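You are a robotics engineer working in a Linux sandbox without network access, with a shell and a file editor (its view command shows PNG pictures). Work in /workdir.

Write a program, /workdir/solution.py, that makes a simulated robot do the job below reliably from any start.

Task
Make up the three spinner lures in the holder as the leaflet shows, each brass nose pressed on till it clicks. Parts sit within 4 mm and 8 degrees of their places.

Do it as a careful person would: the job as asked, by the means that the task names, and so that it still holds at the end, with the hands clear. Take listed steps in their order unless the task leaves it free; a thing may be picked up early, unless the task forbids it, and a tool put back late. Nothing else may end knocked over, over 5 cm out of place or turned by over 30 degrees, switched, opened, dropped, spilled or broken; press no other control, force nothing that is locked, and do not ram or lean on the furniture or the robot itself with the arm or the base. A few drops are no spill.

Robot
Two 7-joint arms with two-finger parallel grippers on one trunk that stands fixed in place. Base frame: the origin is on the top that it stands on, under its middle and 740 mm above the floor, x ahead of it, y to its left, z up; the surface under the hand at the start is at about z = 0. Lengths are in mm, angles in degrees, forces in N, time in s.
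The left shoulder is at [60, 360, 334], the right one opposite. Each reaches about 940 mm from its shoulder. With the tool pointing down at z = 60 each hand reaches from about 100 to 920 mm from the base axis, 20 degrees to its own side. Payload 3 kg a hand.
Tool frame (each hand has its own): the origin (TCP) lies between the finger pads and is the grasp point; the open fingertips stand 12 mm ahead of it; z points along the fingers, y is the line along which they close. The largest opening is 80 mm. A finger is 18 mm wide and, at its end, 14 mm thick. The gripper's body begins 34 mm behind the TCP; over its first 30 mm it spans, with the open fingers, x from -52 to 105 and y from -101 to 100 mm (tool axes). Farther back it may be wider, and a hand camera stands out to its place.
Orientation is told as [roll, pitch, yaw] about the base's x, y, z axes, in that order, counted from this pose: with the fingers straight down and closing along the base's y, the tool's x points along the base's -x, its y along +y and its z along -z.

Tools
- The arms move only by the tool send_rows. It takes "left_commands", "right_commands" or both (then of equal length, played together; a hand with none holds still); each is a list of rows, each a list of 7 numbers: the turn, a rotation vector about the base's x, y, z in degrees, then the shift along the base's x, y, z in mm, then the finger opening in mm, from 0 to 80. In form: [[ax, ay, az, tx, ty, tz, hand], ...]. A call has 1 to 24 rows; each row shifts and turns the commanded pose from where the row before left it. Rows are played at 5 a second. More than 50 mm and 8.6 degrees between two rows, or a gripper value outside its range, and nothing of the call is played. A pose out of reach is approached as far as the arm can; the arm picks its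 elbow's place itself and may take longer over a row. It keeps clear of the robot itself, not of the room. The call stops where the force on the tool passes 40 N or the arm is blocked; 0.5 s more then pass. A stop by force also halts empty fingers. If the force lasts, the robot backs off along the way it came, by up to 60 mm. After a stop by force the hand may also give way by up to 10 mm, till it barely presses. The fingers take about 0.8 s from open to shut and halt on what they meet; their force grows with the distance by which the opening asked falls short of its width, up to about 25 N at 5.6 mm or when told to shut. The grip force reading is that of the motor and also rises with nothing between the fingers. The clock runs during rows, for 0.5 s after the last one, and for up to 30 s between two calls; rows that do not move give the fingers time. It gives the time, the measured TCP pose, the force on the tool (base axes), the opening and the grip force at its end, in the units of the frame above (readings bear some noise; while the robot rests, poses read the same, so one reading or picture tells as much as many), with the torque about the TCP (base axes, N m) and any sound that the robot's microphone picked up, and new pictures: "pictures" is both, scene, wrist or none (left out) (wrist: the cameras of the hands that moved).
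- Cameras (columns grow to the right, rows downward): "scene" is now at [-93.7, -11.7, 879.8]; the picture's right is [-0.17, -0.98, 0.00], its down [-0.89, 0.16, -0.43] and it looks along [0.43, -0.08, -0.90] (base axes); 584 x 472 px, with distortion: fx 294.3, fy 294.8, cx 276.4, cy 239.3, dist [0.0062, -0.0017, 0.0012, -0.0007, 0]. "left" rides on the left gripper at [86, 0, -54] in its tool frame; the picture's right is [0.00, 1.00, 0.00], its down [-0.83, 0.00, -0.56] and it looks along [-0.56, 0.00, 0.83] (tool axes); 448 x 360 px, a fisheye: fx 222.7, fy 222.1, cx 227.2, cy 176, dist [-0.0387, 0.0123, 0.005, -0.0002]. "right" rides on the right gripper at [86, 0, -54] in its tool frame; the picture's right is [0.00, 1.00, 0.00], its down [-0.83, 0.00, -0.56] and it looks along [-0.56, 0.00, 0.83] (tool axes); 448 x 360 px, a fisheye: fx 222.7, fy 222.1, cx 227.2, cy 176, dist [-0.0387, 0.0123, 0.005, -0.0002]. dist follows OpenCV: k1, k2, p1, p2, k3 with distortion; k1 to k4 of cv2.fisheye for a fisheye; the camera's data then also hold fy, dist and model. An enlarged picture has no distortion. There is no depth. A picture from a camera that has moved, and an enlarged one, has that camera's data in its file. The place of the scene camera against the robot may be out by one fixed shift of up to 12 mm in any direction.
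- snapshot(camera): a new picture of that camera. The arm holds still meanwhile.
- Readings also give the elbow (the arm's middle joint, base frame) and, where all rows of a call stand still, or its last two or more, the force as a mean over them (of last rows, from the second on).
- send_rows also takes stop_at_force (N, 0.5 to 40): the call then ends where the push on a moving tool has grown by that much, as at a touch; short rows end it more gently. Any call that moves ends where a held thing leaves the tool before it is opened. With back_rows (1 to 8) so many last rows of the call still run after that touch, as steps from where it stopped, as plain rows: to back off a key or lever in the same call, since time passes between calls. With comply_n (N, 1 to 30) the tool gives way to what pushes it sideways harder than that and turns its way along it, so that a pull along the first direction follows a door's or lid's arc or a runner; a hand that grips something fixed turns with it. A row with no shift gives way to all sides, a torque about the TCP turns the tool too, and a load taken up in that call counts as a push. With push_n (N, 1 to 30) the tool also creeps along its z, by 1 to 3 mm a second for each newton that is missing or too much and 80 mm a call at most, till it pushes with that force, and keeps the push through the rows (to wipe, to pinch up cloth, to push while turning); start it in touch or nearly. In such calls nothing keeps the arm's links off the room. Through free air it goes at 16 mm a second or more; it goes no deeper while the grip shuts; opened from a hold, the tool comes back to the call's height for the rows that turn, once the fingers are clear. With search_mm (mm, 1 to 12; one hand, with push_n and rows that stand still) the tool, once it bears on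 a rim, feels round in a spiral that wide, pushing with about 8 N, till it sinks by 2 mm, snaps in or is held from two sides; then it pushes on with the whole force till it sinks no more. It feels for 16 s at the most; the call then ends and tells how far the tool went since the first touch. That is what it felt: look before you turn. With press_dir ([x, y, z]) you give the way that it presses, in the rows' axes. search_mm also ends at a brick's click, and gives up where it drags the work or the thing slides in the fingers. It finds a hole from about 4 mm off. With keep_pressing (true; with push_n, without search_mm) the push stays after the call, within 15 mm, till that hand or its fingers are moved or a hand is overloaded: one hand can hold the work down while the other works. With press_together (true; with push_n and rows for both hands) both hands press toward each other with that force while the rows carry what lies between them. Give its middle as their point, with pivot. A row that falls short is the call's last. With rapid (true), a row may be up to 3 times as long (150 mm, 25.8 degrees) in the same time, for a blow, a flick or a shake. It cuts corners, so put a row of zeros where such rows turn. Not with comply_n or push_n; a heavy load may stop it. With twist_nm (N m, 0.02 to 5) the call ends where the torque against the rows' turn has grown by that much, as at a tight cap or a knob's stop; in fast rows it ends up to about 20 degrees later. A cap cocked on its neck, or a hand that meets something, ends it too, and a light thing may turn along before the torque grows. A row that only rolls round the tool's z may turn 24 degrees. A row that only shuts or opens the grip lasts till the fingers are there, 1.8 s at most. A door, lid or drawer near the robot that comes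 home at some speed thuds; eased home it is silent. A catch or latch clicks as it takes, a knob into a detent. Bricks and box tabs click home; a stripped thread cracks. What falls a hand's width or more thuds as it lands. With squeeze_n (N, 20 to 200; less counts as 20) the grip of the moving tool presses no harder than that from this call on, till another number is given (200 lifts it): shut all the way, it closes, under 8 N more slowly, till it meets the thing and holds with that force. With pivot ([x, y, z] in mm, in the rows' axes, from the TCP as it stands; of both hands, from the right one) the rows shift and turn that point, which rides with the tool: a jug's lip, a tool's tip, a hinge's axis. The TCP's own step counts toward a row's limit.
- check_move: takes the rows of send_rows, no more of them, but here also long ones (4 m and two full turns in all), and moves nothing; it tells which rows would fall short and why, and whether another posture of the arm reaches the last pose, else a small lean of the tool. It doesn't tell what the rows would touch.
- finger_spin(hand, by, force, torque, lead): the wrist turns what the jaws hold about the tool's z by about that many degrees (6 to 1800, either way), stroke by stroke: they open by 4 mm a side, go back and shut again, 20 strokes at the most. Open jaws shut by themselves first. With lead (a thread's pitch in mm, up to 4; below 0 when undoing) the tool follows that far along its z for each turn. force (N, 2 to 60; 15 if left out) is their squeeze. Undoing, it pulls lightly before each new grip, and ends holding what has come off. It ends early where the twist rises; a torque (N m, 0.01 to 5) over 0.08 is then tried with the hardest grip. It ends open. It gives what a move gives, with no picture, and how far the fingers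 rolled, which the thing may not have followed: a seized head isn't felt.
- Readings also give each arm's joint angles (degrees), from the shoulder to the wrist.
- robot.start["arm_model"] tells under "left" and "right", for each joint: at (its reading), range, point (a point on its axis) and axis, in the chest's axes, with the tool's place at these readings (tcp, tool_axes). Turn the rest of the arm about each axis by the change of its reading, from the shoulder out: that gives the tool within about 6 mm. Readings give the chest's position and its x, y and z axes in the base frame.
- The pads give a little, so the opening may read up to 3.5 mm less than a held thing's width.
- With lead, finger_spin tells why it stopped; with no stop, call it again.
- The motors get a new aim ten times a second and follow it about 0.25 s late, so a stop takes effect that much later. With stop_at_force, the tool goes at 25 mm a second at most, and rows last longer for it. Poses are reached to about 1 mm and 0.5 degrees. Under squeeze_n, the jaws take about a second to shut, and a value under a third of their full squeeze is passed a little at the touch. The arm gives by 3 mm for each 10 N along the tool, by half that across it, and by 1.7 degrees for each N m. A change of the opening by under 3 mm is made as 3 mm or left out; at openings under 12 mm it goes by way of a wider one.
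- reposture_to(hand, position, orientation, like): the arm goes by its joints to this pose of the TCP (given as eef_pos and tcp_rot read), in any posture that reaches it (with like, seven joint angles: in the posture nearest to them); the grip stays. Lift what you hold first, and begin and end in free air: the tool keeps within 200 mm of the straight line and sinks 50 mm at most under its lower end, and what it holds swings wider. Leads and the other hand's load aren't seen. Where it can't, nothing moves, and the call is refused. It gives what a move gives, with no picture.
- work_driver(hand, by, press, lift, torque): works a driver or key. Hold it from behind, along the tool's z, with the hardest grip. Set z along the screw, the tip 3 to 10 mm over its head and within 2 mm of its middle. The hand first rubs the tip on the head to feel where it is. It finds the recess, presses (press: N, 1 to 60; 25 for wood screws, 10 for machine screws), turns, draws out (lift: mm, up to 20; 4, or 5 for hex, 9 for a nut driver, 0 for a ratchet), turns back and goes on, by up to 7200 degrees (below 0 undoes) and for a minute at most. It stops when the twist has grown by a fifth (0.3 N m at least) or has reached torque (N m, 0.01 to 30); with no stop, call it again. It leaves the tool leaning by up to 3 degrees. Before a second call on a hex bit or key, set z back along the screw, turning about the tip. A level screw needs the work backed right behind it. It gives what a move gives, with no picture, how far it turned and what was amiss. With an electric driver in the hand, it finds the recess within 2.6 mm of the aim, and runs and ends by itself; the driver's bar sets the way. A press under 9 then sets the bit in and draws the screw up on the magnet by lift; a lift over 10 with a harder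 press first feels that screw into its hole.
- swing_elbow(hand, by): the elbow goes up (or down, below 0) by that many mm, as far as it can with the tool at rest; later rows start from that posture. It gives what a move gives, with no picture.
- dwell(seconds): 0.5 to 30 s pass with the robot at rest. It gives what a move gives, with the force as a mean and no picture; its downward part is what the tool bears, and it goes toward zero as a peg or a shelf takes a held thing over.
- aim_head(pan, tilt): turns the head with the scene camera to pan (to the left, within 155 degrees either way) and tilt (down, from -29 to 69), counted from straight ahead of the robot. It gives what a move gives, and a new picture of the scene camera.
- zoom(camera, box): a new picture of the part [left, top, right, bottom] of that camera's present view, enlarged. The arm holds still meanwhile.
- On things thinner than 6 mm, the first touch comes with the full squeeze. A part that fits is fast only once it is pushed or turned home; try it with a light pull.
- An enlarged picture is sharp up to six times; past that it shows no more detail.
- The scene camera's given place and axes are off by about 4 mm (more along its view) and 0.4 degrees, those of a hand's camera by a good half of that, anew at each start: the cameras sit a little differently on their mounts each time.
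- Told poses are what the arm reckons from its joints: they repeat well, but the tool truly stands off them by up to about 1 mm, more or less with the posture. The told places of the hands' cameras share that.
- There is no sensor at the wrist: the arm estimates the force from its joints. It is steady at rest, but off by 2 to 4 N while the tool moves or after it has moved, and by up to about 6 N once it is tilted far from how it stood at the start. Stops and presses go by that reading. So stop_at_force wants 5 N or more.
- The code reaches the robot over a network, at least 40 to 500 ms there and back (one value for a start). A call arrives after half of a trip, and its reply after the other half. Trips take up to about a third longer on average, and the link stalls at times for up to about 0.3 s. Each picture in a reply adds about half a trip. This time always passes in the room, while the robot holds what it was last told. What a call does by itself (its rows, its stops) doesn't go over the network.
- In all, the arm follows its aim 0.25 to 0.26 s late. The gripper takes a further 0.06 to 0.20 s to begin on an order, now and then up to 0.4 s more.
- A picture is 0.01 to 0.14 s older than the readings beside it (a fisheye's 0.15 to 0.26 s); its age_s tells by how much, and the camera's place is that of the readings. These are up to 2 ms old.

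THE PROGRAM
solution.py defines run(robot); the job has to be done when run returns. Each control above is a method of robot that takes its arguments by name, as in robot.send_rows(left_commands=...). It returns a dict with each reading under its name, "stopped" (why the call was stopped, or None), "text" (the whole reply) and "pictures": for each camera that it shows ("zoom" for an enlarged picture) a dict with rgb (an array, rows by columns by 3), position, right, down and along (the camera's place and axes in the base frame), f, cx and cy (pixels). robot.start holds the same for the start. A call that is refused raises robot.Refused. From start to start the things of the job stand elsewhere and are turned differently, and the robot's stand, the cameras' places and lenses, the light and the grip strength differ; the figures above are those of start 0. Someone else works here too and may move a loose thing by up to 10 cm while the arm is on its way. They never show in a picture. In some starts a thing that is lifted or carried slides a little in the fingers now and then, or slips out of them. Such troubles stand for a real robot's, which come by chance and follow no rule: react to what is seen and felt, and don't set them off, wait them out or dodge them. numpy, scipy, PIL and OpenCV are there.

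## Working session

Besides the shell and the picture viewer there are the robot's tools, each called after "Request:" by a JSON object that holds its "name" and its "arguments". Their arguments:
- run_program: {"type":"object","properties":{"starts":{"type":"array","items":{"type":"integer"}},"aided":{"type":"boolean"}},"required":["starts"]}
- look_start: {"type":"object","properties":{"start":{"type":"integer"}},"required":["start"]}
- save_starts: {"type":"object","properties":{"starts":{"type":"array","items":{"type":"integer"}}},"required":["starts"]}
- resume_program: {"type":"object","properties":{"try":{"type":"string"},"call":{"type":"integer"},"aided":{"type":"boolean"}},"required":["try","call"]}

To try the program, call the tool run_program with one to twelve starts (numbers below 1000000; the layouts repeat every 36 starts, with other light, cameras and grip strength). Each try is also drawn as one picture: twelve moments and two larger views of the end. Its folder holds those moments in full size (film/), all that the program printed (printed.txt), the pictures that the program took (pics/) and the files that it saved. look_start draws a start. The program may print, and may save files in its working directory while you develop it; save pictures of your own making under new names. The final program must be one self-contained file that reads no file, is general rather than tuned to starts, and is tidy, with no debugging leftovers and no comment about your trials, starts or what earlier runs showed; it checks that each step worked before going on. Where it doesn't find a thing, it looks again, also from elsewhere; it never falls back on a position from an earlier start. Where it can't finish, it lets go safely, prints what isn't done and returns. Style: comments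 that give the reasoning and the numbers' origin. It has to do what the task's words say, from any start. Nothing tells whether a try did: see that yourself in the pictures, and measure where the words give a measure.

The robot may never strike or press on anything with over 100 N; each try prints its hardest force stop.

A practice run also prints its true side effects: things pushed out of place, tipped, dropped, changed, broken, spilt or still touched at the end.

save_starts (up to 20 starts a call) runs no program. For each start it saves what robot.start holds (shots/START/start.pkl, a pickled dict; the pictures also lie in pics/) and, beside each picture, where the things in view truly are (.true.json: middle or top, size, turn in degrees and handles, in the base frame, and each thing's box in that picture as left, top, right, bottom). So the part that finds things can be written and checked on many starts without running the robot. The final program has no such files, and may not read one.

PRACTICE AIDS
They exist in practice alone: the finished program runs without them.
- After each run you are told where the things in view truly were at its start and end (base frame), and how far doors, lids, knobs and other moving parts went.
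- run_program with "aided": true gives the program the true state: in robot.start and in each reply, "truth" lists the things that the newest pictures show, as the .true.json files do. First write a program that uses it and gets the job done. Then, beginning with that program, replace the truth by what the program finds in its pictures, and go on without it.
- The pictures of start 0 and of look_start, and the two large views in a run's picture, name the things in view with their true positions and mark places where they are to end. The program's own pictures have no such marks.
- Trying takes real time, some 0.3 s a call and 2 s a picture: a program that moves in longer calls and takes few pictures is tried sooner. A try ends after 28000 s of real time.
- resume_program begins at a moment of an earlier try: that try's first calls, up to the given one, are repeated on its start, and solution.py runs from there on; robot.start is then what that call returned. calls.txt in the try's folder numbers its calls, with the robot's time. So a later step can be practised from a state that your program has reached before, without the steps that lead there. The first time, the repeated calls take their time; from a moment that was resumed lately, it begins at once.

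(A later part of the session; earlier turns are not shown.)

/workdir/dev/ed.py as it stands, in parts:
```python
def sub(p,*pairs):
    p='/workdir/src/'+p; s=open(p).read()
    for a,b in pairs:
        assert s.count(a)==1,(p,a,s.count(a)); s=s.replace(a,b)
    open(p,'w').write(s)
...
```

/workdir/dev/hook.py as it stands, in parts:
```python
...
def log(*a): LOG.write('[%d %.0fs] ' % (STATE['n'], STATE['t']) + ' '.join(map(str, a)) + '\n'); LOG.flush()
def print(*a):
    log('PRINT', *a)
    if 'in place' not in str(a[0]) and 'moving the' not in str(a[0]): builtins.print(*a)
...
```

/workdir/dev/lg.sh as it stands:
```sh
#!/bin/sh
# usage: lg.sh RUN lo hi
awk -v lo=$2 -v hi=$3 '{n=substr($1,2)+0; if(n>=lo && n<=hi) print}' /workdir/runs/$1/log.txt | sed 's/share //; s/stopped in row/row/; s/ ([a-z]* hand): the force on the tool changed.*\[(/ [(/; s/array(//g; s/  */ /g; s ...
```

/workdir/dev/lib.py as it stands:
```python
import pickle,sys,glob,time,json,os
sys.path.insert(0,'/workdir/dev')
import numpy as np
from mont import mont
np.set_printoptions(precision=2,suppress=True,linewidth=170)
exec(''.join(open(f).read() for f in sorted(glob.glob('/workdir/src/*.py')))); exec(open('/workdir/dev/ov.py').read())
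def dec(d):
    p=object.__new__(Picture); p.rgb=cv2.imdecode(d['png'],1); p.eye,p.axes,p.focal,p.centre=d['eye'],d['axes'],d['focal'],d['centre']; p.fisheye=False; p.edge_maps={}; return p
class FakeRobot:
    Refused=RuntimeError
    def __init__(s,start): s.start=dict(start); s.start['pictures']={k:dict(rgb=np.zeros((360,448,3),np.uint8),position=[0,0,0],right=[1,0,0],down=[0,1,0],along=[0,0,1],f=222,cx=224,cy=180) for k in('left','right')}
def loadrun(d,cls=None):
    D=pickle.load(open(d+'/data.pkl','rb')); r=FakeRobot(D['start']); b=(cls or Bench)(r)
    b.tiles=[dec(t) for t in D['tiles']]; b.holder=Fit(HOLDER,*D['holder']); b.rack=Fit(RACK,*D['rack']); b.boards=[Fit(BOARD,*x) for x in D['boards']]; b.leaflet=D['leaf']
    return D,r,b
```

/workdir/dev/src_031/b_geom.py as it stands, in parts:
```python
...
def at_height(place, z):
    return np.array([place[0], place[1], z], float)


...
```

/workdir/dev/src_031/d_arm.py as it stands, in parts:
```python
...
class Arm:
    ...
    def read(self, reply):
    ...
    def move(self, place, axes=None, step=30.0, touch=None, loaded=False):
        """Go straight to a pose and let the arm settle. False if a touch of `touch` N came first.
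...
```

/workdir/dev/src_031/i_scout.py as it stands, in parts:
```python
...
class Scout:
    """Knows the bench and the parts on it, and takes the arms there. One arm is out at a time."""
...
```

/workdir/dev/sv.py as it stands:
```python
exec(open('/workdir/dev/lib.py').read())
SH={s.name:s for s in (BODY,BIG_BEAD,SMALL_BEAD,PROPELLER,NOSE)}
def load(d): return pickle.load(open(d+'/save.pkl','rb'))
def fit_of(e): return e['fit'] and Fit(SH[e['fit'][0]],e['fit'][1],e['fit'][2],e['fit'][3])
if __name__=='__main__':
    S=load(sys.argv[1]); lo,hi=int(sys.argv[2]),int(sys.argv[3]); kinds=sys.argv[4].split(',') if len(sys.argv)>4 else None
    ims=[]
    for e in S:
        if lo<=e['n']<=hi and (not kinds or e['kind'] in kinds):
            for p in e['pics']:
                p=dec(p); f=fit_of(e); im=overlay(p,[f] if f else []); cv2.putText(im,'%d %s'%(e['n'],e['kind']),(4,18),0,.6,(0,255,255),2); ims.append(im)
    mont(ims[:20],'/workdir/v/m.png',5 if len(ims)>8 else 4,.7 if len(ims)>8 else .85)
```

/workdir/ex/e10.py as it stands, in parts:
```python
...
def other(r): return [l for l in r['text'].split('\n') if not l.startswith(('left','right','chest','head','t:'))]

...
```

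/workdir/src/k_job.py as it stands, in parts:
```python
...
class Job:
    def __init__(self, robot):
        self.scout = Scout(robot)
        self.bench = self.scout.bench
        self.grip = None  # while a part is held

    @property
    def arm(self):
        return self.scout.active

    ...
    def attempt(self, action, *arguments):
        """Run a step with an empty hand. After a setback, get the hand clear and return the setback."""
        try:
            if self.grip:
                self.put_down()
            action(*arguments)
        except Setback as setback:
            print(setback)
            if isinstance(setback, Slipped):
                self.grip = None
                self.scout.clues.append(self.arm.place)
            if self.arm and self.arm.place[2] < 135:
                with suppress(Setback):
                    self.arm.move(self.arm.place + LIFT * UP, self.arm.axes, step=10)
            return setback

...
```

```bash
cd /workdir && python - <<'EOF'
exec(open('/workdir/dev/ed.py').read())
sub('k_job.py',('''        self.scout = Scout(robot)
        self.bench = self.scout.bench
        self.grip = None  # while a part is held
''','''        self.scout = Scout(robot)
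        self.bench = self.scout.bench
        self.grip = None  # while a part is held
        # A refused call, or a picture that upsets a fit, is a setback like any other.
        self.setbacks = Setback, robot.Refused, ValueError, cv2.error
'''),('''        except Setback as setback:
            print(setback)
''','''        except self.setbacks as setback:
            print(setback)
'''),('''            if self.arm and self.arm.place[2] < 135:
                with suppress(Setback):''','''            if self.arm and self.arm.place[2] < 135:
                with suppress(*self.setbacks):'''),('''            with suppress(Setback):
                self.arm.move(at_height(self.arm.place, 0)''','''            with suppress(*self.setbacks):
                self.arm.move(at_height(self.arm.place, 0)'''))
EOF
cat >> dev/hook.py <<'EOF'
_attempt = Job.attempt
def _a(s, *a):
    r = _attempt(s, *a)
    if r is not None and not isinstance(r, Setback): log('EXCEPTION', ''.join(traceback.format_exception(r)))
    return r
Job.attempt = _a
EOF
./mk.sh dev/hook.py
```

```text
(no output)
```

Request:
{"name": "run_program", "arguments": {"starts": [307,219,260,230], "aided": true}}

```text
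start 307: the program ran to its end; ended at 1632 s after 977 calls; force stops 0; side effects: none; picture: runs/032_start307/film.png
truly, at the start (base frame, mm): yellow lure body middle [504.0, -189.0, 49.0], turned -46.0 degrees; big red bead middle [270.0, -259.0, 7.0], turned 171.0 degrees; gold propeller middle [369.0, -76.0, 5.0], turned 78.0 degrees; small black bead middle [431.0, -32.0, 6.0], turned -44.0 degrees; green lure body middle [432.0, -114.0, 49.0], turned -46.0 degrees; big orange bead middle [223.0, -195.0, 7.0], turned 20.0 degrees; silver propeller middle [622.0, -284.0, 5.0], turned -11.0 degrees; small white bead middle [465.0, -403.0, 18.0], turned -176.0 degrees; blue lure body middle [468.0, -151.0, 49.0], turned -46.0 degrees; big pink bead middle [576.0, -475.0, 7.0], turned -122.0 degrees; gold propeller middle [295.0, 134.0, 5.0], turned 72.0 degrees; brass nose middle [584.0, -172.0, 7.0], turned -81.0 degrees; brass nose middle [321.0, -256.0, 7.0], turned 88.0 degrees; brass nose middle [453.0, -231.0, 7.0], turned -154.0 degrees; leaflet middle [655.0, -28.0, 133.0], turned -49.0 degrees; lure body rack middle [468.0, -151.0, 9.0], turned -46.0 degrees
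truly, at the end (base frame, mm): yellow lure body middle [304.0, -177.0, 51.0], turned -60.0 degrees; big red bead middle [304.0, -177.0, 53.0], turned -82.0 degrees; gold propeller middle [305.0, -176.0, 65.0], turned -44.0 degrees; small black bead middle [305.0, -176.0, 76.0], turned 66.0 degrees; green lure body middle [346.0, -219.0, 51.0], turned -62.0 degrees; big orange bead middle [345.0, -219.0, 53.0], turned 157.0 degrees; silver propeller middle [346.0, -219.0, 65.0], turned -23.0 degrees; small white bead middle [345.0, -219.0, 76.0], turned -83.0 degrees; blue lure body middle [389.0, -261.0, 51.0], turned 59.0 degrees; big pink bead middle [388.0, -261.0, 53.0], turned -76.0 degrees; gold propeller middle [388.0, -261.0, 65.0], turned -44.0 degrees; small yellow bead middle [389.0, -261.0, 76.0], turned 13.0 degrees; brass nose middle [346.0, -219.0, 96.0], turned 142.0 degrees; brass nose middle [304.0, -177.0, 96.0], turned 128.0 degrees; brass nose middle [389.0, -261.0, 96.0], turned 132.0 degrees
sweeping the yellow small bead out into the open
The yellow lure is done.
The green lure is done.
The blue lure is done.

start 219: the program ran to its end; ended at 1646 s after 907 calls; force stops 0; side effects: none; picture: runs/032_start219/film.png
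truly, at the start (base frame, mm): yellow lure body middle [477.0, -181.0, 49.0], turned -46.0 degrees; big red bead middle [557.0, -218.0, 7.0], turned 47.0 degrees; gold propeller middle [211.0, 140.0, 5.0], turned -19.0 degrees; green lure body middle [405.0, -106.0, 49.0], turned -46.0 degrees; big orange bead middle [326.0, 22.0, 7.0], turned -94.0 degrees; silver propeller middle [454.0, -467.0, 17.0], turned 178.0 degrees; small white bead middle [596.0, -249.0, 6.0], turned 115.0 degrees; blue lure body middle [441.0, -144.0, 49.0], turned -46.0 degrees; big pink bead middle [687.0, -339.0, 7.0], turned 70.0 degrees; gold propeller middle [492.0, -116.0, 5.0], turned 122.0 degrees; small yellow bead middle [252.0, -229.0, 6.0], turned 18.0 degrees; brass nose middle [493.0, -524.0, 19.0], turned 62.0 degrees; brass nose middle [371.0, -186.0, 6.0], turned -51.0 degrees; brass nose middle [330.0, -283.0, 7.0], turned 106.0 degrees; leaflet middle [645.0, -57.0, 133.0], turned -49.0 degrees; bead board middle [484.0, -440.0, 9.0], turned -79.0 degrees
truly, at the end (base frame, mm): yellow lure body middle [304.0, -176.0, 51.0], turned -61.0 degrees; big red bead middle [304.0, -176.0, 53.0], turned 45.0 degrees; green lure body middle [346.0, -219.0, 51.0], turned -60.0 degrees; big orange bead middle [346.0, -219.0, 53.0], turned -123.0 degrees; silver propeller middle [346.0, -219.0, 65.0], turned -45.0 degrees; small white bead middle [347.0, -219.0, 76.0], turned -90.0 degrees; blue lure body middle [389.0, -262.0, 51.0], turned -166.0 degrees; big pink bead middle [388.0, -262.0, 53.0], turned 173.0 degrees; gold propeller middle [389.0, -262.0, 65.0], turned -46.0 degrees; small yellow bead middle [388.0, -262.0, 76.0], turned -115.0 degrees; brass nose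 middle [389.0, -262.0, 96.0], turned -49.0 degrees; brass nose middle [346.0, -219.0, 96.0], turned -51.0 degrees; brass nose middle [304.0, -176.0, 96.0], turned 131.0 degrees
the part has slipped from the fingers
the part has slipped from the fingers
the wire is not to be seen
The yellow lure is done.
The green lure is done.
The blue lure is done.

start 260: the program ran to its end; ended at 1589 s after 844 calls; force stops 0; side effects: none; picture: runs/032_start260/film.png
truly, at the start (base frame, mm): yellow lure body middle [392.0, 93.0, 49.0], turned -137.0 degrees; big red bead middle [431.0, 240.0, 7.0], turned 60.0 degrees; gold propeller middle [638.0, 316.0, 5.0], turned 118.0 degrees; small black bead middle [475.0, 101.0, 6.0], turned -118.0 degrees; green lure body middle [468.0, 165.0, 49.0], turned -137.0 degrees; big orange bead middle [506.0, 80.0, 7.0], turned -17.0 degrees; silver propeller middle [271.0, 274.0, 5.0], turned 15.0 degrees; blue lure body middle [430.0, 129.0, 49.0], turned -137.0 degrees; gold propeller middle [360.0, 368.0, 5.0], turned -3.0 degrees; small yellow bead middle [546.0, 282.0, 18.0], turned -55.0 degrees; brass nose middle [371.0, 188.0, 7.0], turned -169.0 degrees; brass nose middle [503.0, 132.0, 7.0], turned 64.0 degrees; brass nose middle [233.0, 124.0, 7.0], turned -91.0 degrees; leaflet middle [632.0, 0.0, 133.0], turned -139.0 degrees; bead board middle [549.0, 366.0, 9.0], turned -129.0 degrees; lure body rack middle [430.0, 129.0, 9.0], turned -137.0 degrees
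truly, at the end (base frame, mm): yellow lure body middle [388.0, 262.0, 51.0], turned 119.0 degrees; big red bead middle [388.0, 261.0, 53.0], turned 74.0 degrees; gold propeller middle [303.0, 177.0, 65.0], turned 45.0 degrees; small black bead middle [388.0, 262.0, 76.0], turned 33.0 degrees; green lure body middle [346.0, 220.0, 51.0], turned -121.0 degrees; big orange bead middle [346.0, 220.0, 53.0], turned 69.0 degrees; silver propeller middle [347.0, 220.0, 65.0], turned 45.0 degrees; small white bead middle [346.0, 220.0, 76.0], turned -133.0 degrees; blue lure body middle [304.0, 177.0, 51.0], turned 103.0 degrees; big pink bead middle [304.0, 177.0, 53.0], turned 89.0 degrees; gold propeller middle [388.0, 262.0, 65.0], turned 45.0 degrees; small yellow bead middle [303.0, 177.0, 76.0], turned -39.0 degrees; brass nose middle [388.0, 262.0, 96.0], turned 45.0 degrees; brass nose middle [346.0, 220.0, 96.0], turned 50.0 degrees; brass nose middle [304.0, 177.0, 96.0], turned 43.0 degrees
The yellow lure is done.
The green lure is done.
The blue lure is done.

start 230: the program ran to its end; ended at 1387 s after 816 calls; force stops 0; side effects: none; picture: runs/032_start230/film.png
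truly, at the start (base frame, mm): yellow lure body middle [472.0, -171.0, 49.0], turned -47.0 degrees; big red bead middle [380.0, -371.0, 7.0], turned 51.0 degrees; gold propeller middle [129.0, 93.0, 5.0], turned 13.0 degrees; small black bead middle [386.0, -329.0, 6.0], turned -64.0 degrees; green lure body middle [401.0, -94.0, 49.0], turned -47.0 degrees; big orange bead middle [223.0, -157.0, 7.0], turned 177.0 degrees; silver propeller middle [570.0, -521.0, 5.0], turned -113.0 degrees; small white bead middle [450.0, -272.0, 6.0], turned 129.0 degrees; blue lure body middle [436.0, -132.0, 49.0], turned -47.0 degrees; big pink bead middle [431.0, -52.0, 7.0], turned 173.0 degrees; gold propeller middle [127.0, -198.0, 5.0], turned 7.0 degrees; small yellow bead middle [328.0, -248.0, 6.0], turned -101.0 degrees; brass nose middle [420.0, -224.0, 7.0], turned 58.0 degrees; brass nose middle [214.0, 108.0, 7.0], turned -138.0 degrees; brass nose middle [466.0, -437.0, 7.0], turned -81.0 degrees; leaflet middle [544.0, 41.0, 133.0], turned -44.0 degrees
truly, at the end (base frame, mm): yellow lure body middle [304.0, -176.0, 51.0], turned -61.0 degrees; big red bead middle [304.0, -177.0, 53.0], turned 141.0 degrees; small black bead middle [304.0, -176.0, 76.0], turned 41.0 degrees; green lure body middle [347.0, -219.0, 51.0], turned -60.0 degrees; silver propeller middle [348.0, -219.0, 65.0], turned -44.0 degrees; small white bead middle [347.0, -219.0, 76.0], turned 148.0 degrees; blue lure body middle [389.0, -261.0, 51.0], turned -168.0 degrees; big pink bead middle [389.0, -262.0, 53.0], turned -83.0 degrees; gold propeller middle [388.0, -262.0, 65.0], turned -44.0 degrees; small yellow bead middle [389.0, -262.0, 76.0], turned 122.0 degrees; brass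 nose middle [347.0, -219.0, 96.0], turned -39.0 degrees; brass nose middle [389.0, -261.0, 96.0], turned -44.0 degrees; brass nose middle [304.0, -176.0, 96.0], turned -51.0 degrees
the propeller is no longer where it was
The yellow lure is done.
The green lure is done.
The blue lure is done.
```

```bash
cd /workdir; grep -n "PRINT\|EXCEPTION\|cpu" runs/032_start219/log.txt | cut -c1-160
```

```text
27:[146 256s] PRINT moving the brass nose to where there is more room
36:[168 306s] PRINT moving the brass nose to where there is more room
55:[225 418s] PRINT yellow lure: yellow body in place
67:[257 469s] PRINT green lure: green body in place
79:[290 526s] PRINT blue lure: blue body in place
90:[323 582s] PRINT yellow lure: red big bead in place
101:[357 639s] PRINT green lure: orange big bead in place
112:[392 702s] PRINT blue lure: pink big bead in place
122:[412 747s] PRINT the part has slipped from the fingers
133:[445 804s] PRINT yellow lure: gold propeller in place
152:[505 919s] PRINT green lure: silver propeller in place
160:[527 962s] PRINT the part has slipped from the fingers
173:[570 1037s] PRINT blue lure: gold propeller in place
184:[603 1093s] PRINT yellow lure: black small bead in place
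195:[637 1152s] PRINT green lure: white small bead in place
206:[674 1217s] PRINT blue lure: yellow small bead in place
223:[719 1302s] PRINT the wire is not to be seen
246:[765 1380s] PRINT yellow lure: brass nose in place
276:[839 1522s] PRINT green lure: brass nose in place
307:[904 1638s] PRINT blue lure: brass nose in place
308:[907 1646s] PRINT The yellow lure is done.
309:[907 1646s] PRINT The green lure is done.
310:[907 1646s] PRINT The blue lure is done.
311:[907 1646s] cpu 164 MB 299
```

View /workdir/runs/032_start219/film.png

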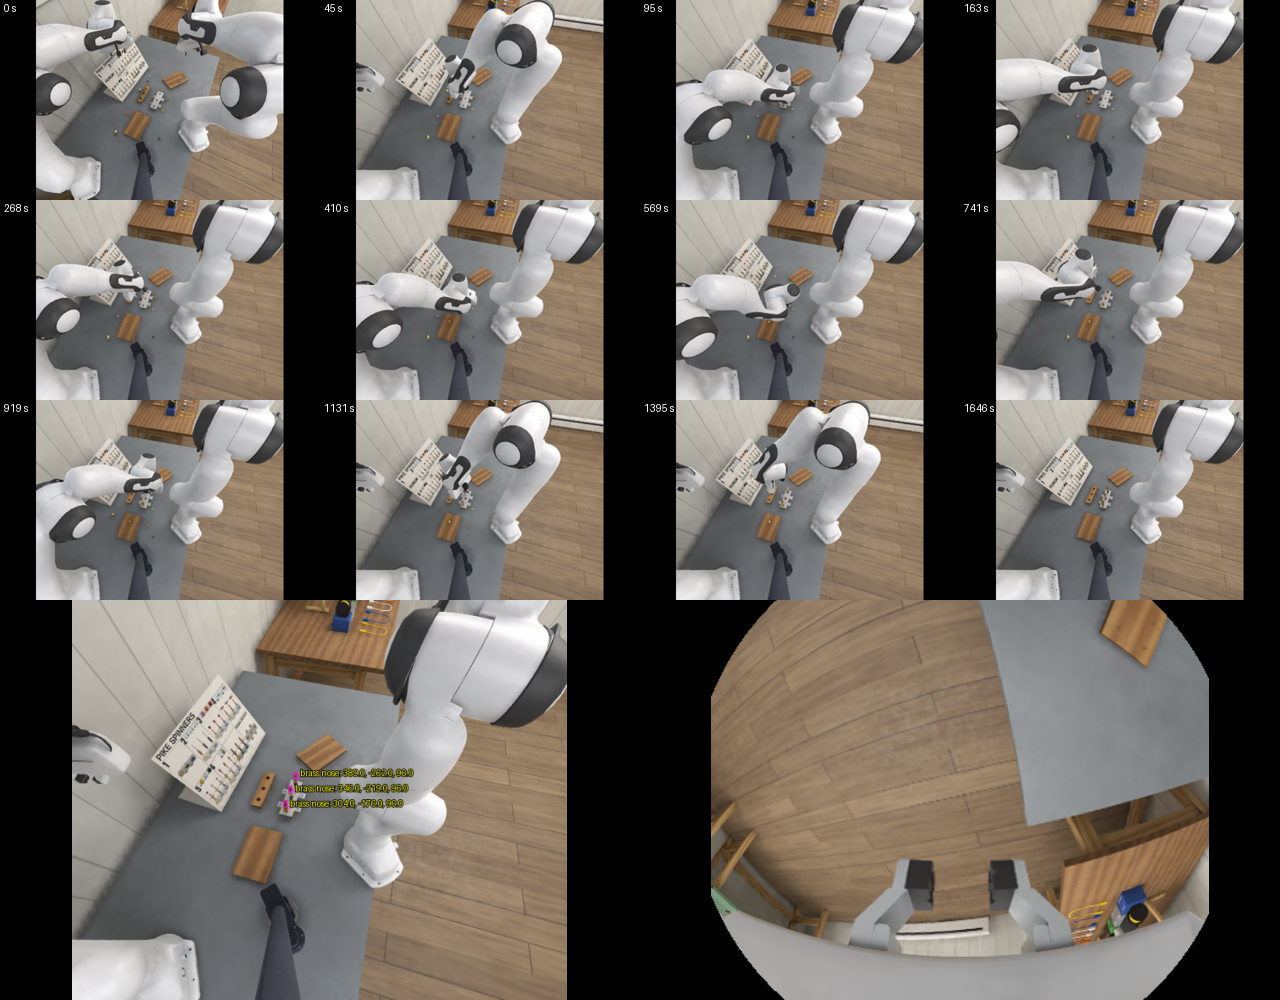

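```bash
cd /workdir && dev/lg.sh 032_start219 392 445 200; echo; dev/lg.sh 032_start219 674 770 200; rm -f v/m.png; python dev/sv.py runs/032_start219 715 910 entry,upright
```

```text
[392 702s] upright pink big bead 0.85 at [387.86 -260.8 46.48] tilt 0.8 yaw 90 | ('big pink bead', [-1.05, 0.2 , 0.48]), 0)
[392 702s] PRINT blue lure: pink big bead in place
[392 702s] shift? propeller [492.55 -115.42 5 ] 48 Grip 2s
[392 702s] choose False (54.6, 'left cost 48 room 12.7 yaw 31 tilt -12 at [492.55 -115.42 15.11] q [50 39 -1 106 -20 35 97.]') 2s
[401 720s] inspect left nw [267 430.] gold propeller 0.84 at [492.26 -115.69 0 ] tilt 0 yaw 118 | ('gold propeller', [0.26, 0.31, 0 ]), 0) 2s
[401 720s] shift? propeller [492.26 -115.69 5 ] 51 Grip 1s
[401 720s] choose False (54.6, 'left cost 51 room 9.1 yaw 28 tilt -12 at [492.26 -115.69 15.11] q [50 39 -1 106 -21 34 95.]') 1s
[401 720s] pick propeller 54.6 left cost 51 room 9.1 yaw 28 tilt -12 at [492.26 -115.69 15.11] q [50 39 -1 106 -21 34 95.]
[409 738s] gap 42.7 held [2.18 0.02 14.05]
[412 747s] stopped: stopped (left hand): the held thing left the tool; the commanded pose is now the measured [('left', [336.9, 2.7, 100.7], [0.1, -0.3, -0.9])]
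[412 747s] travel: the part has slipped from the fingers [49 12 2 142 6 32 -69.] [49 11 -0 155 16 25 -161.]
[412 747s] PRINT the part has slipped from the fingers
[413 749s] choose True (22.8, 'left cost 25 room 15 yaw -20 tilt 24 at [211.21 140.09 16.12] q [52 5 -0 164 23 34 10.]') 0s
[418 756s] inspect left nw [248 50.] gold propeller 0.80 at [211.01 139.94 0 ] tilt 0 yaw 161 | ('gold propeller', [0.01, -0.06, 0 ]), 0) 2s
[418 756s] choose True (22.8, 'left cost 25 room 15 yaw -19 tilt 24 at [211.01 139.94 16.12] q [52 5 -0 164 23 34 11.]') 0s
[418 756s] pick propeller 22.8 left cost 25 room 15 yaw -19 tilt 24 at [211.01 139.94 16.12] q [52 5 -0 164 23 34 11.]
[426 774s] gap 10.6 held [-6.41 0.01 14 ]
[432 781s] up 0.77
[432 781s] entry [0.12 -0.63 72 ] left [60 36 1 96 6 71 13.] tilt 24
[434 784s] in hand gold propeller 0.71 at [304.91 -176.11 107.85] tilt 0.4 yaw 135 | ('gold propeller', [0.89, 0.92, -0.15]), 0) moved [0.13 0.02 -0.21] gap 10.6 fitted
[439 796s] let go at [303.8 -175.9 85.7] F [-0.4 0.2 0.1] gap 10.6 tilt 24 part [303.91 -176.01 70.55] tilt 0
[445 804s] upright gold propeller 0.61 at [303.98 -176.02 59.69] tilt 0.5 yaw 135 | ('gold propeller', [-0.01, -0.06, -0.31]), 0)
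[445 804s] PRINT yellow lure: gold propeller in place
[445 804s] shift? propeller [453.35 -466.39 17 ] 48 Grip 2s
[445 804s] choose False (54.6, 'right cost 48 room 15 yaw -93 tilt 12 at [453.35 -466.39 27.11] q [-14 12 -1 150 32 23 48.]') 2s

[674 1217s] upright yellow small bead 0.79 at [389.3 -260.54 70.52] tilt 0.8 yaw -135 | ('small yellow bead', [0.23, 1.5 , 0.01]), 0)
[674 1217s] PRINT blue lure: yellow small bead in place
[674 1217s] shift? nose [159.32 -137.12 6.35] 45 Grip 2s
[674 1217s] choose False (24.7, 'left cost 24 room 15 yaw -241 tilt -24 at [159.85 -138.08 16.12] q [77 31 0 117 8 56 -170.]') 2s
[681 1230s] inspect left nw [16 210.] brass nose 0.78 at [154.37 -128.34 6.35] tilt 90 yaw 30 | ('brass nose', [0.01, 0.99, 0.35]), 89) 1s
[681 1230s] shift? nose [159.51 -137.38 6.35] 45 Grip 1s
[681 1230s] choose False (24.7, 'left cost 24 room 15 yaw -240 tilt -24 at [160.06 -138.33 16.12] q [77 31 0 117 8 56 -169.]') 1s
[681 1230s] pick nose 24.7 left cost 24 room 15 yaw -240 tilt -24 at [160.06 -138.33 16.12] q [77 31 0 117 8 56 -169.]
[688 1246s] gap 12.1 held [-6.75 0.01 13.44]
[694 1263s] let go at [303.5 91 16.4] F [-0.6 1.1 1.6] gap 12.1 tilt 50 part [299.27 86.84 2.58] tilt 16
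[696 1267s] choose True (24.7, 'left cost 11 room 15 yaw -45 tilt 12 at [297.24 84.77 15.11] q [50 12 -0 154 2 26 2.]') 0s
[702 1275s] inspect left nw [270 150.] brass nose 0.74 at [299.66 87.21 0 ] tilt 0 yaw 24 | ('brass nose', [-0.34, 0.21, -0.57]), 0) 1s
[702 1275s] choose True (24.7, 'left cost 11 room 15 yaw -45 tilt 12 at [299.66 87.21 15.11] q [49 12 -0 154 2 26 2.]') 0s
[702 1275s] pick nose 24.7 left cost 11 room 15 yaw -45 tilt 12 at [299.66 87.21 15.11] q [49 12 -0 154 2 26 2.]
[710 1292s] gap 12.2 held [-2.95 0 14.2 ]
[717 1300s] up None
[717 1300s] entry None left [65 30 2 107 -13 51 -39.] tilt 12
[719 1302s] in hand brass nose 0.69 at [305.07 -175.74 108.02] tilt 1 yaw -45 | ('brass nose', [-0.02, 0.04, -0.56]), 0) moved [-0.01 -0.04 0.19] gap 12.2 fitted
[719 1302s] PRINT the wire is not to be seen
[724 1314s] let go at [297.2 84.5 15.4] F [0.4 -0.5 -0.6] gap 12.2 tilt 12 part [296.97 84.64 0.72] tilt 1
[726 1318s] choose True (24.7, 'left cost 11 room 15 yaw -60 tilt 12 at [297.11 84.52 15.11] q [50 12 -0 154 -5 26 -6.]') 0s
[731 1324s] inspect left nw [270 150.] brass nose 0.76 at [297.3 84.65 0 ] tilt 0 yaw 26 | ('brass nose', [0.3 , 0.65, -0.57]), 0) 1s
[731 1324s] choose True (24.7, 'left cost 11 room 15 yaw -60 tilt 12 at [297.3 84.65 15.11] q [50 12 -0 154 -5 26 -6.]') 0s
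[731 1324s] pick nose 24.7 left cost 11 room 15 yaw -60 tilt 12 at [297.3 84.65 15.11] q [50 12 -0 154 -5 26 -6.]
[737 1338s] gap 12.8 held [-2.99 -0.02 14.39]
[743 1346s] up 0.55
[743 1346s] entry [0.11 -0.4 72 ] left [64 21 1 126 22 30 94.] tilt 12
[745 1348s] in hand brass nose 0.70 at [304.7 -175.7 107.98] tilt 0.5 yaw 135 | ('brass nose', [-0.2 , 0.35, -0.6 ]), 0) moved [0.03 -0.1 0.03] gap 12.8 fitted
[751 1361s] loaded aim [304.34 -176.23 95.72] at [305 -176.7 97.7] F [0.1 0.3 5.9] gap 12.8
[752 1363s] loaded aim [304.34 -176.23 94.72] at [304.7 -176.8 97.6] F [0.4 0.2 7.7] gap 12.8
[753 1364s] loaded aim [304.34 -176.23 93.72] at [305.9 -176.8 97.7] F [0.2 0.6 8.7] gap 12.8
[754 1366s] loaded aim [304.34 -176.23 92.72] at [305.8 -177.4 97.6] F [0.3 1 10.7] gap 12.8
[755 1367s] loaded aim [304.34 -176.23 91.72] at [305.5 -177.8 97.3] F [0.8 1.3 12.6] gap 12.8
[756 1368s] loaded aim [304.34 -176.23 90.72] at [305.7 -177.6 96.9] F [0.9 1 14.1] gap 12.8
[757 1370s] loaded aim [304.34 -176.23 89.72] at [305.9 -177.4 96.8] F [0.8 0.9 14.5] gap 12.8
[758 1371s] heard: snap
[758 1371s] loaded aim [304.34 -176.23 88.72] at [305.6 -177.3 96.2] F [0.2 1.8 15.4] gap 12.8
[759 1373s] loaded aim [304.34 -176.23 96.2 ] at [304.6 -175.6 96.2] F [0.6 1.7 1.6] gap 12.8
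[759 1373s] pressed True [304.6 -175.6 96.2]
[759 1373s] let go at [304.6 -175.6 96.2] F [0.6 1.7 1.6] gap 12.8 tilt 12 part [304.5 -175.8 81.48] tilt 0
[765 1380s] upright brass nose 0.82 at [303.82 -176.23 82.29] tilt 0.8 yaw 134 | ('brass nose', [-0.07, -0.09, -0.29]), 0)
[765 1380s] PRINT yellow lure: brass nose in place
[765 1380s] shift? nose [244.03 -32.17 18.35] 37 Grip 2s
[765 1380s] choose False (24.7, 'right cost 20 room 11.8 yaw -210 tilt -30 at [244.99 -32.71 28.39] q [54 11 -0 152 58 36 -150.]') 2s
```

View /workdir/v/m.png

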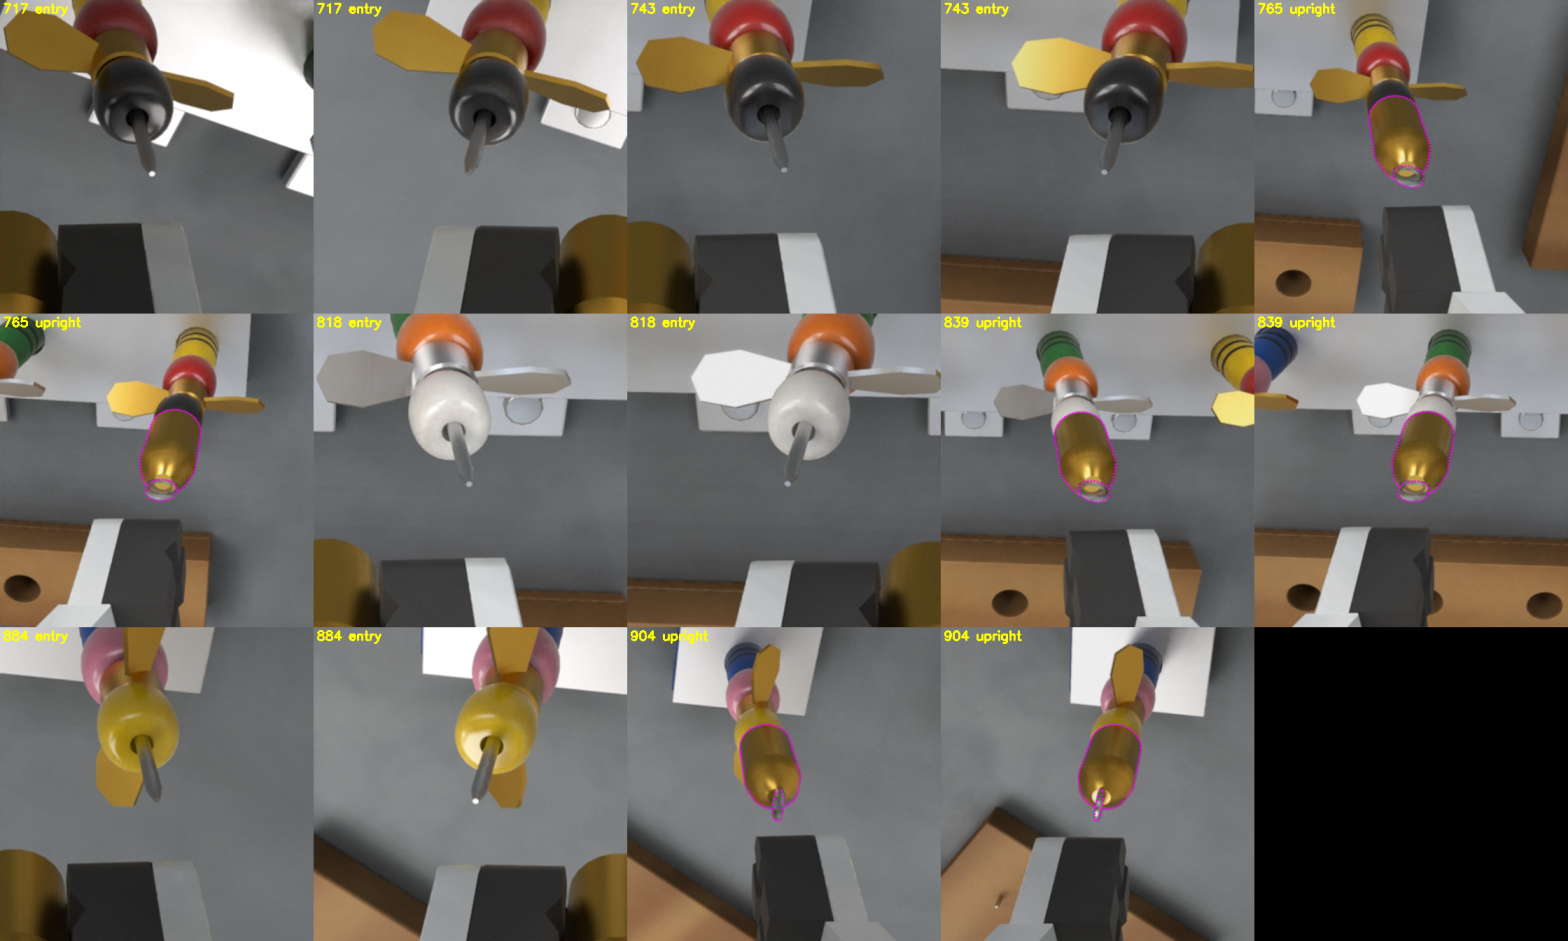

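```bash
cd /workdir && dev/lg.sh 032_start219 505 545 200; grep -H -B6 "left the tool" runs/02[1-6]*/log.txt runs/03*/log.txt | grep " pick \|left the tool" | sed 's/runs\///; s/log.txt//; s/stopped.*pose//' | cut -c1-170
```

```text
[505 919s] upright silver propeller 0.63 at [346.57 -219.58 60.53] tilt 0.8 yaw 135 | ('silver propeller', [0.61, 0.36, 0.53]), 0)
[505 919s] PRINT green lure: silver propeller in place
[505 919s] SWEEP 1
[514 934s] inspect left nw [293 211.] gold propeller 0.85 at [353.68 59.54 0 ] tilt 0 yaw 132 | ('gold propeller', [-0.32, 0.54, 0 ]), 0) 5s
[514 934s] choose True (22.8, 'left cost 24 room 5.1 yaw -228 tilt -12 at [353.68 59.54 15.11] q [46 17 0 144 -1 31 -182.]') 0s
[520 948s] inspect left nw [292 208.] gold propeller 0.81 at [353.21 59.7 0 ] tilt 0 yaw 132 | ('gold propeller', [-0.79, 0.7 , 0 ]), 0) 2s
[520 948s] choose True (22.8, 'left cost 24 room 4.9 yaw -228 tilt -12 at [353.21 59.7 15.11] q [46 17 0 144 -1 31 -181.]') 0s
[520 948s] pick propeller 22.8 left cost 24 room 4.9 yaw -228 tilt -12 at [353.21 59.7 15.11] q [46 17 0 144 -1 31 -181.]
[527 962s] stopped: row 6 (left hand): the held thing left the tool; the commanded pose is now the [('left', [353.0, 59.3, 43.2], [1.5, 0.9, -1.2])]
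[527 962s] PRINT the part has slipped from the fingers
[528 964s] SWEEP 1
[535 974s] inspect left nw [292 208.] gold propeller 0.86 at [354.32 59.47 0 ] tilt 0 yaw 142 | ('gold propeller', [0.32, 1.47, 0 ]), 0) 3s
[535 974s] choose True (16.8, 'left cost 39 room 4.9 yaw -38 tilt 12 at [351.16 61.92 15.11] q [46 17 -0 144 3 31 5.]') 0s
[541 986s] inspect left nw [293 208.] gold propeller 0.77 at [353.83 58.8 0 ] tilt 0 yaw 142 | ('gold propeller', [-0.17, 0.8 , 0 ]), 0) 3s
[541 986s] choose True (16.8, 'left cost 42 room 4.4 yaw -38 tilt 12 at [350.68 61.26 15.11] q [46 17 -0 144 3 31 5.]') 0s
[541 986s] pick propeller 16.8 left cost 42 room 4.4 yaw -38 tilt 12 at [350.68 61.26 15.11] q [46 17 -0 144 3 31 5.]
022_start181/-[708 1186s]  pick nose 24.7 right cost 16 room 15.0 yaw -195 tilt -30 at [ 563.6  -264.4    16.39] q [   7.   34.    0.  111.   12.   63. -166.]
022_start181/:[716 1203s]     is now the measured [('right', [507.6, -191.5, 91.6], [-0.8, 1.5, -0.1])]
022_start181/:[716 1203s]    travel: the right arm  is now the measured one [  16.   23.    1.  124.   13.   57. -122.] [ 48.  19.   0. 142.  40.  63.  15.]
022_start187/-[962 1907s]  pick nose 24.7 right cost 39 room 8.4 yaw -228 tilt 50 at [ 416.75 -476.36   28.11] q [ -10.   10.   -0.  160. -135.   42.   -9.]
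022_start187/:[973 1933s]     is now the measured [('right', [237.1, -37.8, 79.5], [0.0, -1.3, -2.4])]
022_start187/:[973 1933s]    travel: the right arm  is now the measured one [  57.    7.   -0.  154.   51.   33. -141.] [  58.   10.   -0.  153.   62.   34. -150.]
025_start216/-[689 1128s]  pick nose 24.7 right cost 17 room 15.0 yaw -240 tilt -30 at [ 573.73 -382.85   28.39] q [  -9.   29.   -0.  119.   28.   55. -150.]
025_start216/:[701 1155s]     is now the measured [('right', [234.7, -46.0, 70.4], [-0.4, 1.0, -0.7])]
025_start235/-[189 384s]  pick nose 16.7 left cost 92 room 3.0 yaw -6 tilt 0 at [ 311.63 -254.81   19.8 ] q [ 68.  42.   0. 100.  -0.  39.  62.]
025_start235/:[197 403s]     is now the measured  [('left', [342.3, -133.9, 80.5], [0.5, 1.1, -0.2])]
025_start235/-[823 1639s]  pick nose 40.89204791928174 left cost 66 room 15.0 yaw 39 tilt -12 at [ 582.95 -169.27   15.11] q [ 48.  56.  -0.  75. -15.  50.  96.]
025_start235/:[833 1663s]     is now the measured  [('left', [463.9, -131.6, 54.4], [0.3, 0.7, 0.4])]
032_start219/-[401 720s]  pick propeller 54.6 left cost 51 room 9.1 yaw 28 tilt -12 at [ 492.26 -115.69   15.11] q [ 50.  39.  -1. 106. -21.  34.  95.]
032_start219/:[412 747s]     is now the measured  [('left', [336.9, 2.7, 100.7], [0.1, -0.3, -0.9])]
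032_start219/-[520 948s]  pick propeller 22.8 left cost 24 room 4.9 yaw -228 tilt -12 at [353.21  59.7   15.11] q [  46.   17.    0.  144.   -1.   31. -181.]
032_start219/:[527 962s]     is now the  [('left', [353.0, 59.3, 43.2], [1.5, 0.9, -1.2])]
```

```bash
cd /workdir && cat src/e_fit.py
```

```text
# ---------------------------------------------------------------------------------------------
# Measuring things by their outlines
# ---------------------------------------------------------------------------------------------

def circle(radius, height, middle=(0, 0), sides=36):
    angles = np.linspace(0, 2 * np.pi, sides + 1)
    return np.c_[middle[0] + radius * np.cos(angles), middle[1] + radius * np.sin(angles), np.full(sides + 1, height)]


def lathed(*profile):
    """Points on a solid of revolution, from pairs of height and radius."""
    return np.vstack([circle(radius, height) for height, radius in profile])


def cuboid(length, width, height):
    return np.array(list(itertools.product((-length / 2, length / 2), (-width / 2, width / 2), (0, height))), float)


@dataclass(eq=False)
class Shape:
    """A thing's form in its own frame: z along its bore, from the middle of its underside."""
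    name: str
    solids: list                              # point sets; the outline of each one's hull shows
    rims: list = field(default_factory=list)  # (closed line, normal of the face it lies on)
    spacing: float = 0.7                      # of the points taken along the outline

    def __post_init__(self):
        self.points = np.vstack(self.solids or [line for line, _ in self.rims])
        core = self.solids[0] if self.solids else self.points
        self.middle = (core.min(axis=0) + core.max(axis=0)) / 2

    def edges(self, place, axes, picture, hidden=None):
        """Points on the edges that the camera sees of the thing, and the edges' directions."""
        lines, hulls = [], []
        for solid in self.solids:
            points = place + solid @ axes.T
            pixels = picture.project(points).astype(np.float32)
            corners = cv2.convexHull(pixels, returnPoints=False)[:, 0]
            lines.append(points[np.r_[corners, corners[0]]])
            hulls.append((pixels[corners], np.linalg.norm(points.mean(axis=0) - picture.eye)))
        for line, normal in self.rims:
            points = place + line @ axes.T
            if (axes @ normal) @ unit(picture.eye - points[0]) > 0.12:
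                lines.append(points)
        points, tangents = [], []
        for index, line in enumerate(lines):
            steps = np.diff(line, axis=0)
            sight = unit(line[0] - picture.eye)
            length = np.r_[0, np.cumsum(np.linalg.norm(np.cross(steps, sight), axis=1) + 1e-9)]
            marks = np.arange(self.spacing / 2, length[-1], self.spacing)
            step = np.searchsorted(length, marks) - 1
            dots = line[step] + steps[step] * ((marks - length[step]) / np.diff(length)[step])[:, None]
            shown = np.ones(len(dots), bool)
            if index < len(hulls):
                pixels = picture.project(dots)
                for hull, distance in hulls:
                    if distance < hulls[index][1]:
                        # A nearer solid covers what falls inside its outline.
                        sides, offsets = np.roll(hull, -1, axis=0) - hull, pixels[:, None] - hull
                        shown &= (sides[:, 0] * offsets[..., 1] - sides[:, 1] * offsets[..., 0] < 0).any(axis=1)
            points.append(dots[shown])
            tangents.append(unit(steps[step[shown]]))
        points, tangents = np.vstack(points), np.vstack(tangents)
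        pixels = picture.project(points)
        shown = ((pixels > 0) & (pixels < picture.rgb.shape[1::-1])).all(axis=1)
        if hidden:
            shown &= ~hidden(points, picture.eye)
        return points[shown], tangents[shown]


@dataclass(eq=False)
class Fit:
    """A shape at a pose, with the share of its edges that the pictures bear out."""
    shape: Shape
    place: np.ndarray
    axes: np.ndarray
    share: float = 0.0
    length: float = 0.0  # of the edges that ought to show
    mismatch: dict = None  # by colour: how far the thing looks from it

    @property
    def colour(self):
        return min(self.mismatch, key=self.mismatch.get)

    @property
    def evidence(self):
        # Clutter alone bears out about a third of any outline.
        return (self.share - 0.35) * self.length

    @property
    def middle(self):
        return self.place + self.axes @ self.shape.middle

    @property
    def points(self):
        return self.place + self.shape.points @ self.axes.T

    @property
    def tilt(self):
        return np.degrees(np.arccos(np.clip(self.axes[2, 2], -1, 1)))

    def turned(self, rotation_vector):
        """The same thing turned about its middle."""
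        axes = turn(rotation_vector) @ self.axes
        return replace(self, place=self.middle - axes @ self.shape.middle, axes=axes)

    def seen_from(self, place, axes):
        """The same thing told in the frame of a tool at that pose."""
        return replace(self, place=(self.place - place) @ axes, axes=axes.T @ self.axes)

    def carried(self, place, axes):
        """The reverse of seen_from."""
        return replace(self, place=place + axes @ self.place, axes=axes @ self.axes)


def edge_map(picture, blur):
    """Thinned edges as (cos, sin) of twice their direction, blurred; 1 on a clear edge."""
    maps = picture.edge_maps
    if "thin" not in maps:
        # On a log scale a black bead stands out as well as a white one.
        smooth = cv2.GaussianBlur(np.log(picture.rgb.astype(np.float32) + 20), (0, 0), 1.3)
        dx, dy = (cv2.Sobel(smooth, cv2.CV_32F, *order, scale=0.45) for order in ((1, 0), (0, 1)))
        doubled = np.dstack([(dx * dx - dy * dy).sum(axis=2), 2 * (dx * dy).sum(axis=2)])
        power = np.linalg.norm(doubled, axis=2)
        angle = np.arctan2(doubled[..., 1], doubled[..., 0]) / 2
        rows, columns = np.indices(power.shape, np.float32)
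        crest = np.ones(power.shape, bool)
        for way in (1, -1):
            crest &= power >= cv2.remap(power, columns + way * np.cos(angle), rows + way * np.sin(angle), cv2.INTER_LINEAR)
        # Steps of more than some 6 % count in full, the grain of the picture hardly at all.
        maps["thin"] = doubled * (crest / (power + 0.06 ** 2))[..., None]
    blur = round(max(blur, 0.8), 1)
    if blur not in maps:
        wide = cv2.GaussianBlur(maps["thin"], (0, 0), blur) * np.float32(blur * np.sqrt(2 * np.pi))
        maps[blur] = wide / np.maximum(np.linalg.norm(wide, axis=2, keepdims=True), 1)
    return maps[blur]


def edge_directions(picture, points, tangents):
    """What edge_map would hold at the points if the edges were there."""
    u, v = unit(picture.project(points + 0.1 * tangents) - picture.project(points)).T
    return np.stack([v * v - u * u, -2 * u * v], axis=-1)


def edges_across(picture, points, tangents, offsets):
    """Directions across the edges, and how well the picture shows each edge at the offsets."""
    across = unit(np.cross(points - picture.eye, tangents))
    pixels = picture.project(points[:, None] + offsets[:, None] * across[:, None]).astype(np.float32)
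    found = cv2.remap(edge_map(picture, 1.0), pixels[..., 0], pixels[..., 1], cv2.INTER_LINEAR)
    match = np.einsum("nok,nk->no", found, edge_directions(picture, points, tangents))
    # Only edges within some 25 degrees of the right direction count.
    return across, np.maximum(3 * match - 2 * np.linalg.norm(found, axis=2), 0)


def refine(start, pictures, shifts, turns, frame=np.eye(3), reach=1.2, hidden=None):
    """Slide a fit onto the edges in the pictures.

    `shifts` and `turns` tell how far it may be expected to lie off `start`, along and about the
    axes of `frame`; `reach` how far off an edge may be. `hidden` picks out points that are covered.
    """
    shape, middle, axes = start.shape, start.middle, start.axes
    # Unknowns: shift, turn, and a shift for each picture, as the arm's poses disagree a little.
    slack = [0.2 if len(pictures) > 1 else 0] * 3 * len(pictures)
    stiffness = 1 / np.maximum(np.r_[shifts, np.radians(turns), slack], 1e-4) ** 2
    change = np.zeros(len(stiffness))
    for scale in np.r_[np.geomspace(reach, 0.15, 11), 0.15, 0.15]:
        normal, pull, shown = np.diag(stiffness), -stiffness * change, []
        for index, picture in enumerate(pictures):
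            own = slice(6 + 3 * index, 9 + 3 * index)
            points, tangents = shape.edges(middle + change[own] - axes @ shape.middle, axes, picture, hidden)
            if len(points) == 0:
                continue
            pixel = 1 / picture.pixels_per_mm(middle)
            width = max(scale, 0.8 * pixel)
            offsets = np.arange(-int(2.5 * width / pixel + 1), int(2.5 * width / pixel + 1) + 1) * pixel
            across, found = edges_across(picture, points, tangents, offsets)
            found = found * np.exp(-0.5 * (offsets / width) ** 2)
            total = found.sum(axis=1)
            # Neighbouring points share their errors, hence the wide 3 * width.
            weight = total / (total + 0.7) / (3 * width) ** 2
            jacobian = np.zeros((len(points), len(change)))
            jacobian[:, :6], jacobian[:, own] = np.c_[across @ frame, np.cross(points - middle, across) @ frame], across
            normal += jacobian.T @ (jacobian * weight[:, None])
            pull += jacobian.T @ (weight * (found @ offsets) / (total + 1e-6))
            shown.append(found.max(axis=1))
        step = np.linalg.solve(normal, pull) * (1.5 if scale > 0.16 else 1)
        change += step
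        middle, axes = middle + frame @ step[:3], turn(np.degrees(frame @ step[3:6])) @ axes
    shown = np.concatenate(shown or [[0.0]])
    return replace(start, place=middle - axes @ shape.middle, axes=axes,
                   share=float(np.minimum(shown / 0.6, 1).mean()), length=len(shown) * shape.spacing)


def scan(guesses, pictures, shifts, blur=0.8, hidden=None):
    """Each guess moved by that one of the shifts at which its edges match best, best first."""
    results, views = [], []
    centre = guesses[0].middle
    for picture in pictures:
        per_mm = picture.pixels_per_mm(centre)
        shrink = min(1.0, 1.6 / (blur * per_mm))
        small = cv2.resize(edge_map(picture, blur * per_mm), None, fx=shrink, fy=shrink, interpolation=cv2.INTER_AREA)
        moves = np.round((picture.project(centre + shifts) - picture.project(centre)) * shrink).astype(int)
        views.append((picture, shrink, small, moves))
    for guess in guesses:
        scores, count = np.zeros(len(shifts)), 0
        for picture, shrink, small, moves in views:
            points, tangents = guess.shape.edges(guess.place, guess.axes, picture, hidden)
            if len(points) == 0:
                continue
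            pixels = np.round((picture.project(points) + 0.5) * shrink - 0.5).astype(int)
            corner = pixels.min(axis=0)
            template = np.zeros((*(np.ptp(pixels, axis=0) + 1)[::-1], 2), np.float32)
            np.add.at(template, tuple((pixels - corner).T[::-1]), edge_directions(picture, points, tangents))
            left, top = corner + moves.min(axis=0)
            size = np.ptp(moves, axis=0) + template.shape[1::-1]
            window = cv2.warpAffine(small, np.float32([[1, 0, -left], [0, 1, -top]]), tuple(map(int, size)), flags=cv2.INTER_NEAREST)
            scores += cv2.matchTemplate(window, template, cv2.TM_CCORR)[tuple((moves - moves.min(axis=0)).T[::-1])]
            count += len(points)
        best = scores.argmax()
        results.append(replace(guess, place=guess.place + shifts[best],
                               share=scores[best] / max(count, 1), length=count * guess.shape.spacing))
    return sorted(results, key=lambda fit: -fit.evidence)


def lattice(reach, step, heights=(0,)):
    """Shifts that cover a disc at each of the heights."""
    ticks = np.arange(-int(reach / step), int(reach / step) + 1) * step
    grid = np.stack(np.meshgrid(ticks, ticks, heights), axis=-1).reshape(-1, 3).astype(float)
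    return grid[np.hypot(grid[:, 0], grid[:, 1]) <= reach]
```

```bash
cd /workdir && grep -h -B1 "  entry" runs/02[2-6]*/log.txt runs/032*/log.txt | grep "up share" | awk '{print $NF}' | sort | uniq -c | head -12; grep -h "upright" runs/02[2-6]*/log.txt runs/032*/log.txt | sed 's/.*upright *//' | awk '{for(i=1;i<=NF;i++) if($i=="share"){print $(i-1), $(i+1)}; if($1=="None")print "None 0"}' | sort -k2 -n | head -24 | tr '\n' ';'
```

```text
      1 0.55
      3 0.56
      2 0.57
      1 0.58
      1 0.6
      1 0.61
      4 0.62
      1 0.63
      4 0.65
      1 0.66
      1 0.67
      3 0.69
None 0;None 0;None 0;None 0;None 0;None 0;None 0;None 0;propeller 0.58;bead 0.59;propeller 0.59;propeller 0.59;propeller 0.61;propeller 0.61;propeller 0.61;propeller 0.62;propeller 0.62;bead 0.63;propeller 0.63;propeller 0.63;propeller 0.63;propeller 0.63;propeller 0.64;propeller 0.65;
```

```bash
cd /workdir && grep -A2 "upright None" runs/02[2-6]*/log.txt runs/032*/log.txt | sed 's/runs\///; s/log.txt//' | cut -c1-150
```

```text
022_start188/:[588 933s]    upright None
022_start188/:[593 938s]    upright None
022_start188/-[593 938s] PRINT the small bead is not to be seen on the green lure
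022_start188/:[599 944s]    upright None
022_start188/:[604 949s]    upright None
022_start188/-[604 949s] PRINT the small bead is not to be seen on the green lure
022_start188/-[605 951s] SWEEP 0
--
026_start219/:[229 458s]    upright None
026_start219/:[234 465s]    upright None
026_start219/-[234 465s] PRINT the body is not to be seen on the yellow lure
026_start219/:[239 471s]    upright None
026_start219/:[244 477s]    upright None
026_start219/-[244 477s] PRINT the body is not to be seen on the yellow lure
026_start219/-[244 477s] SWEEP 0
```

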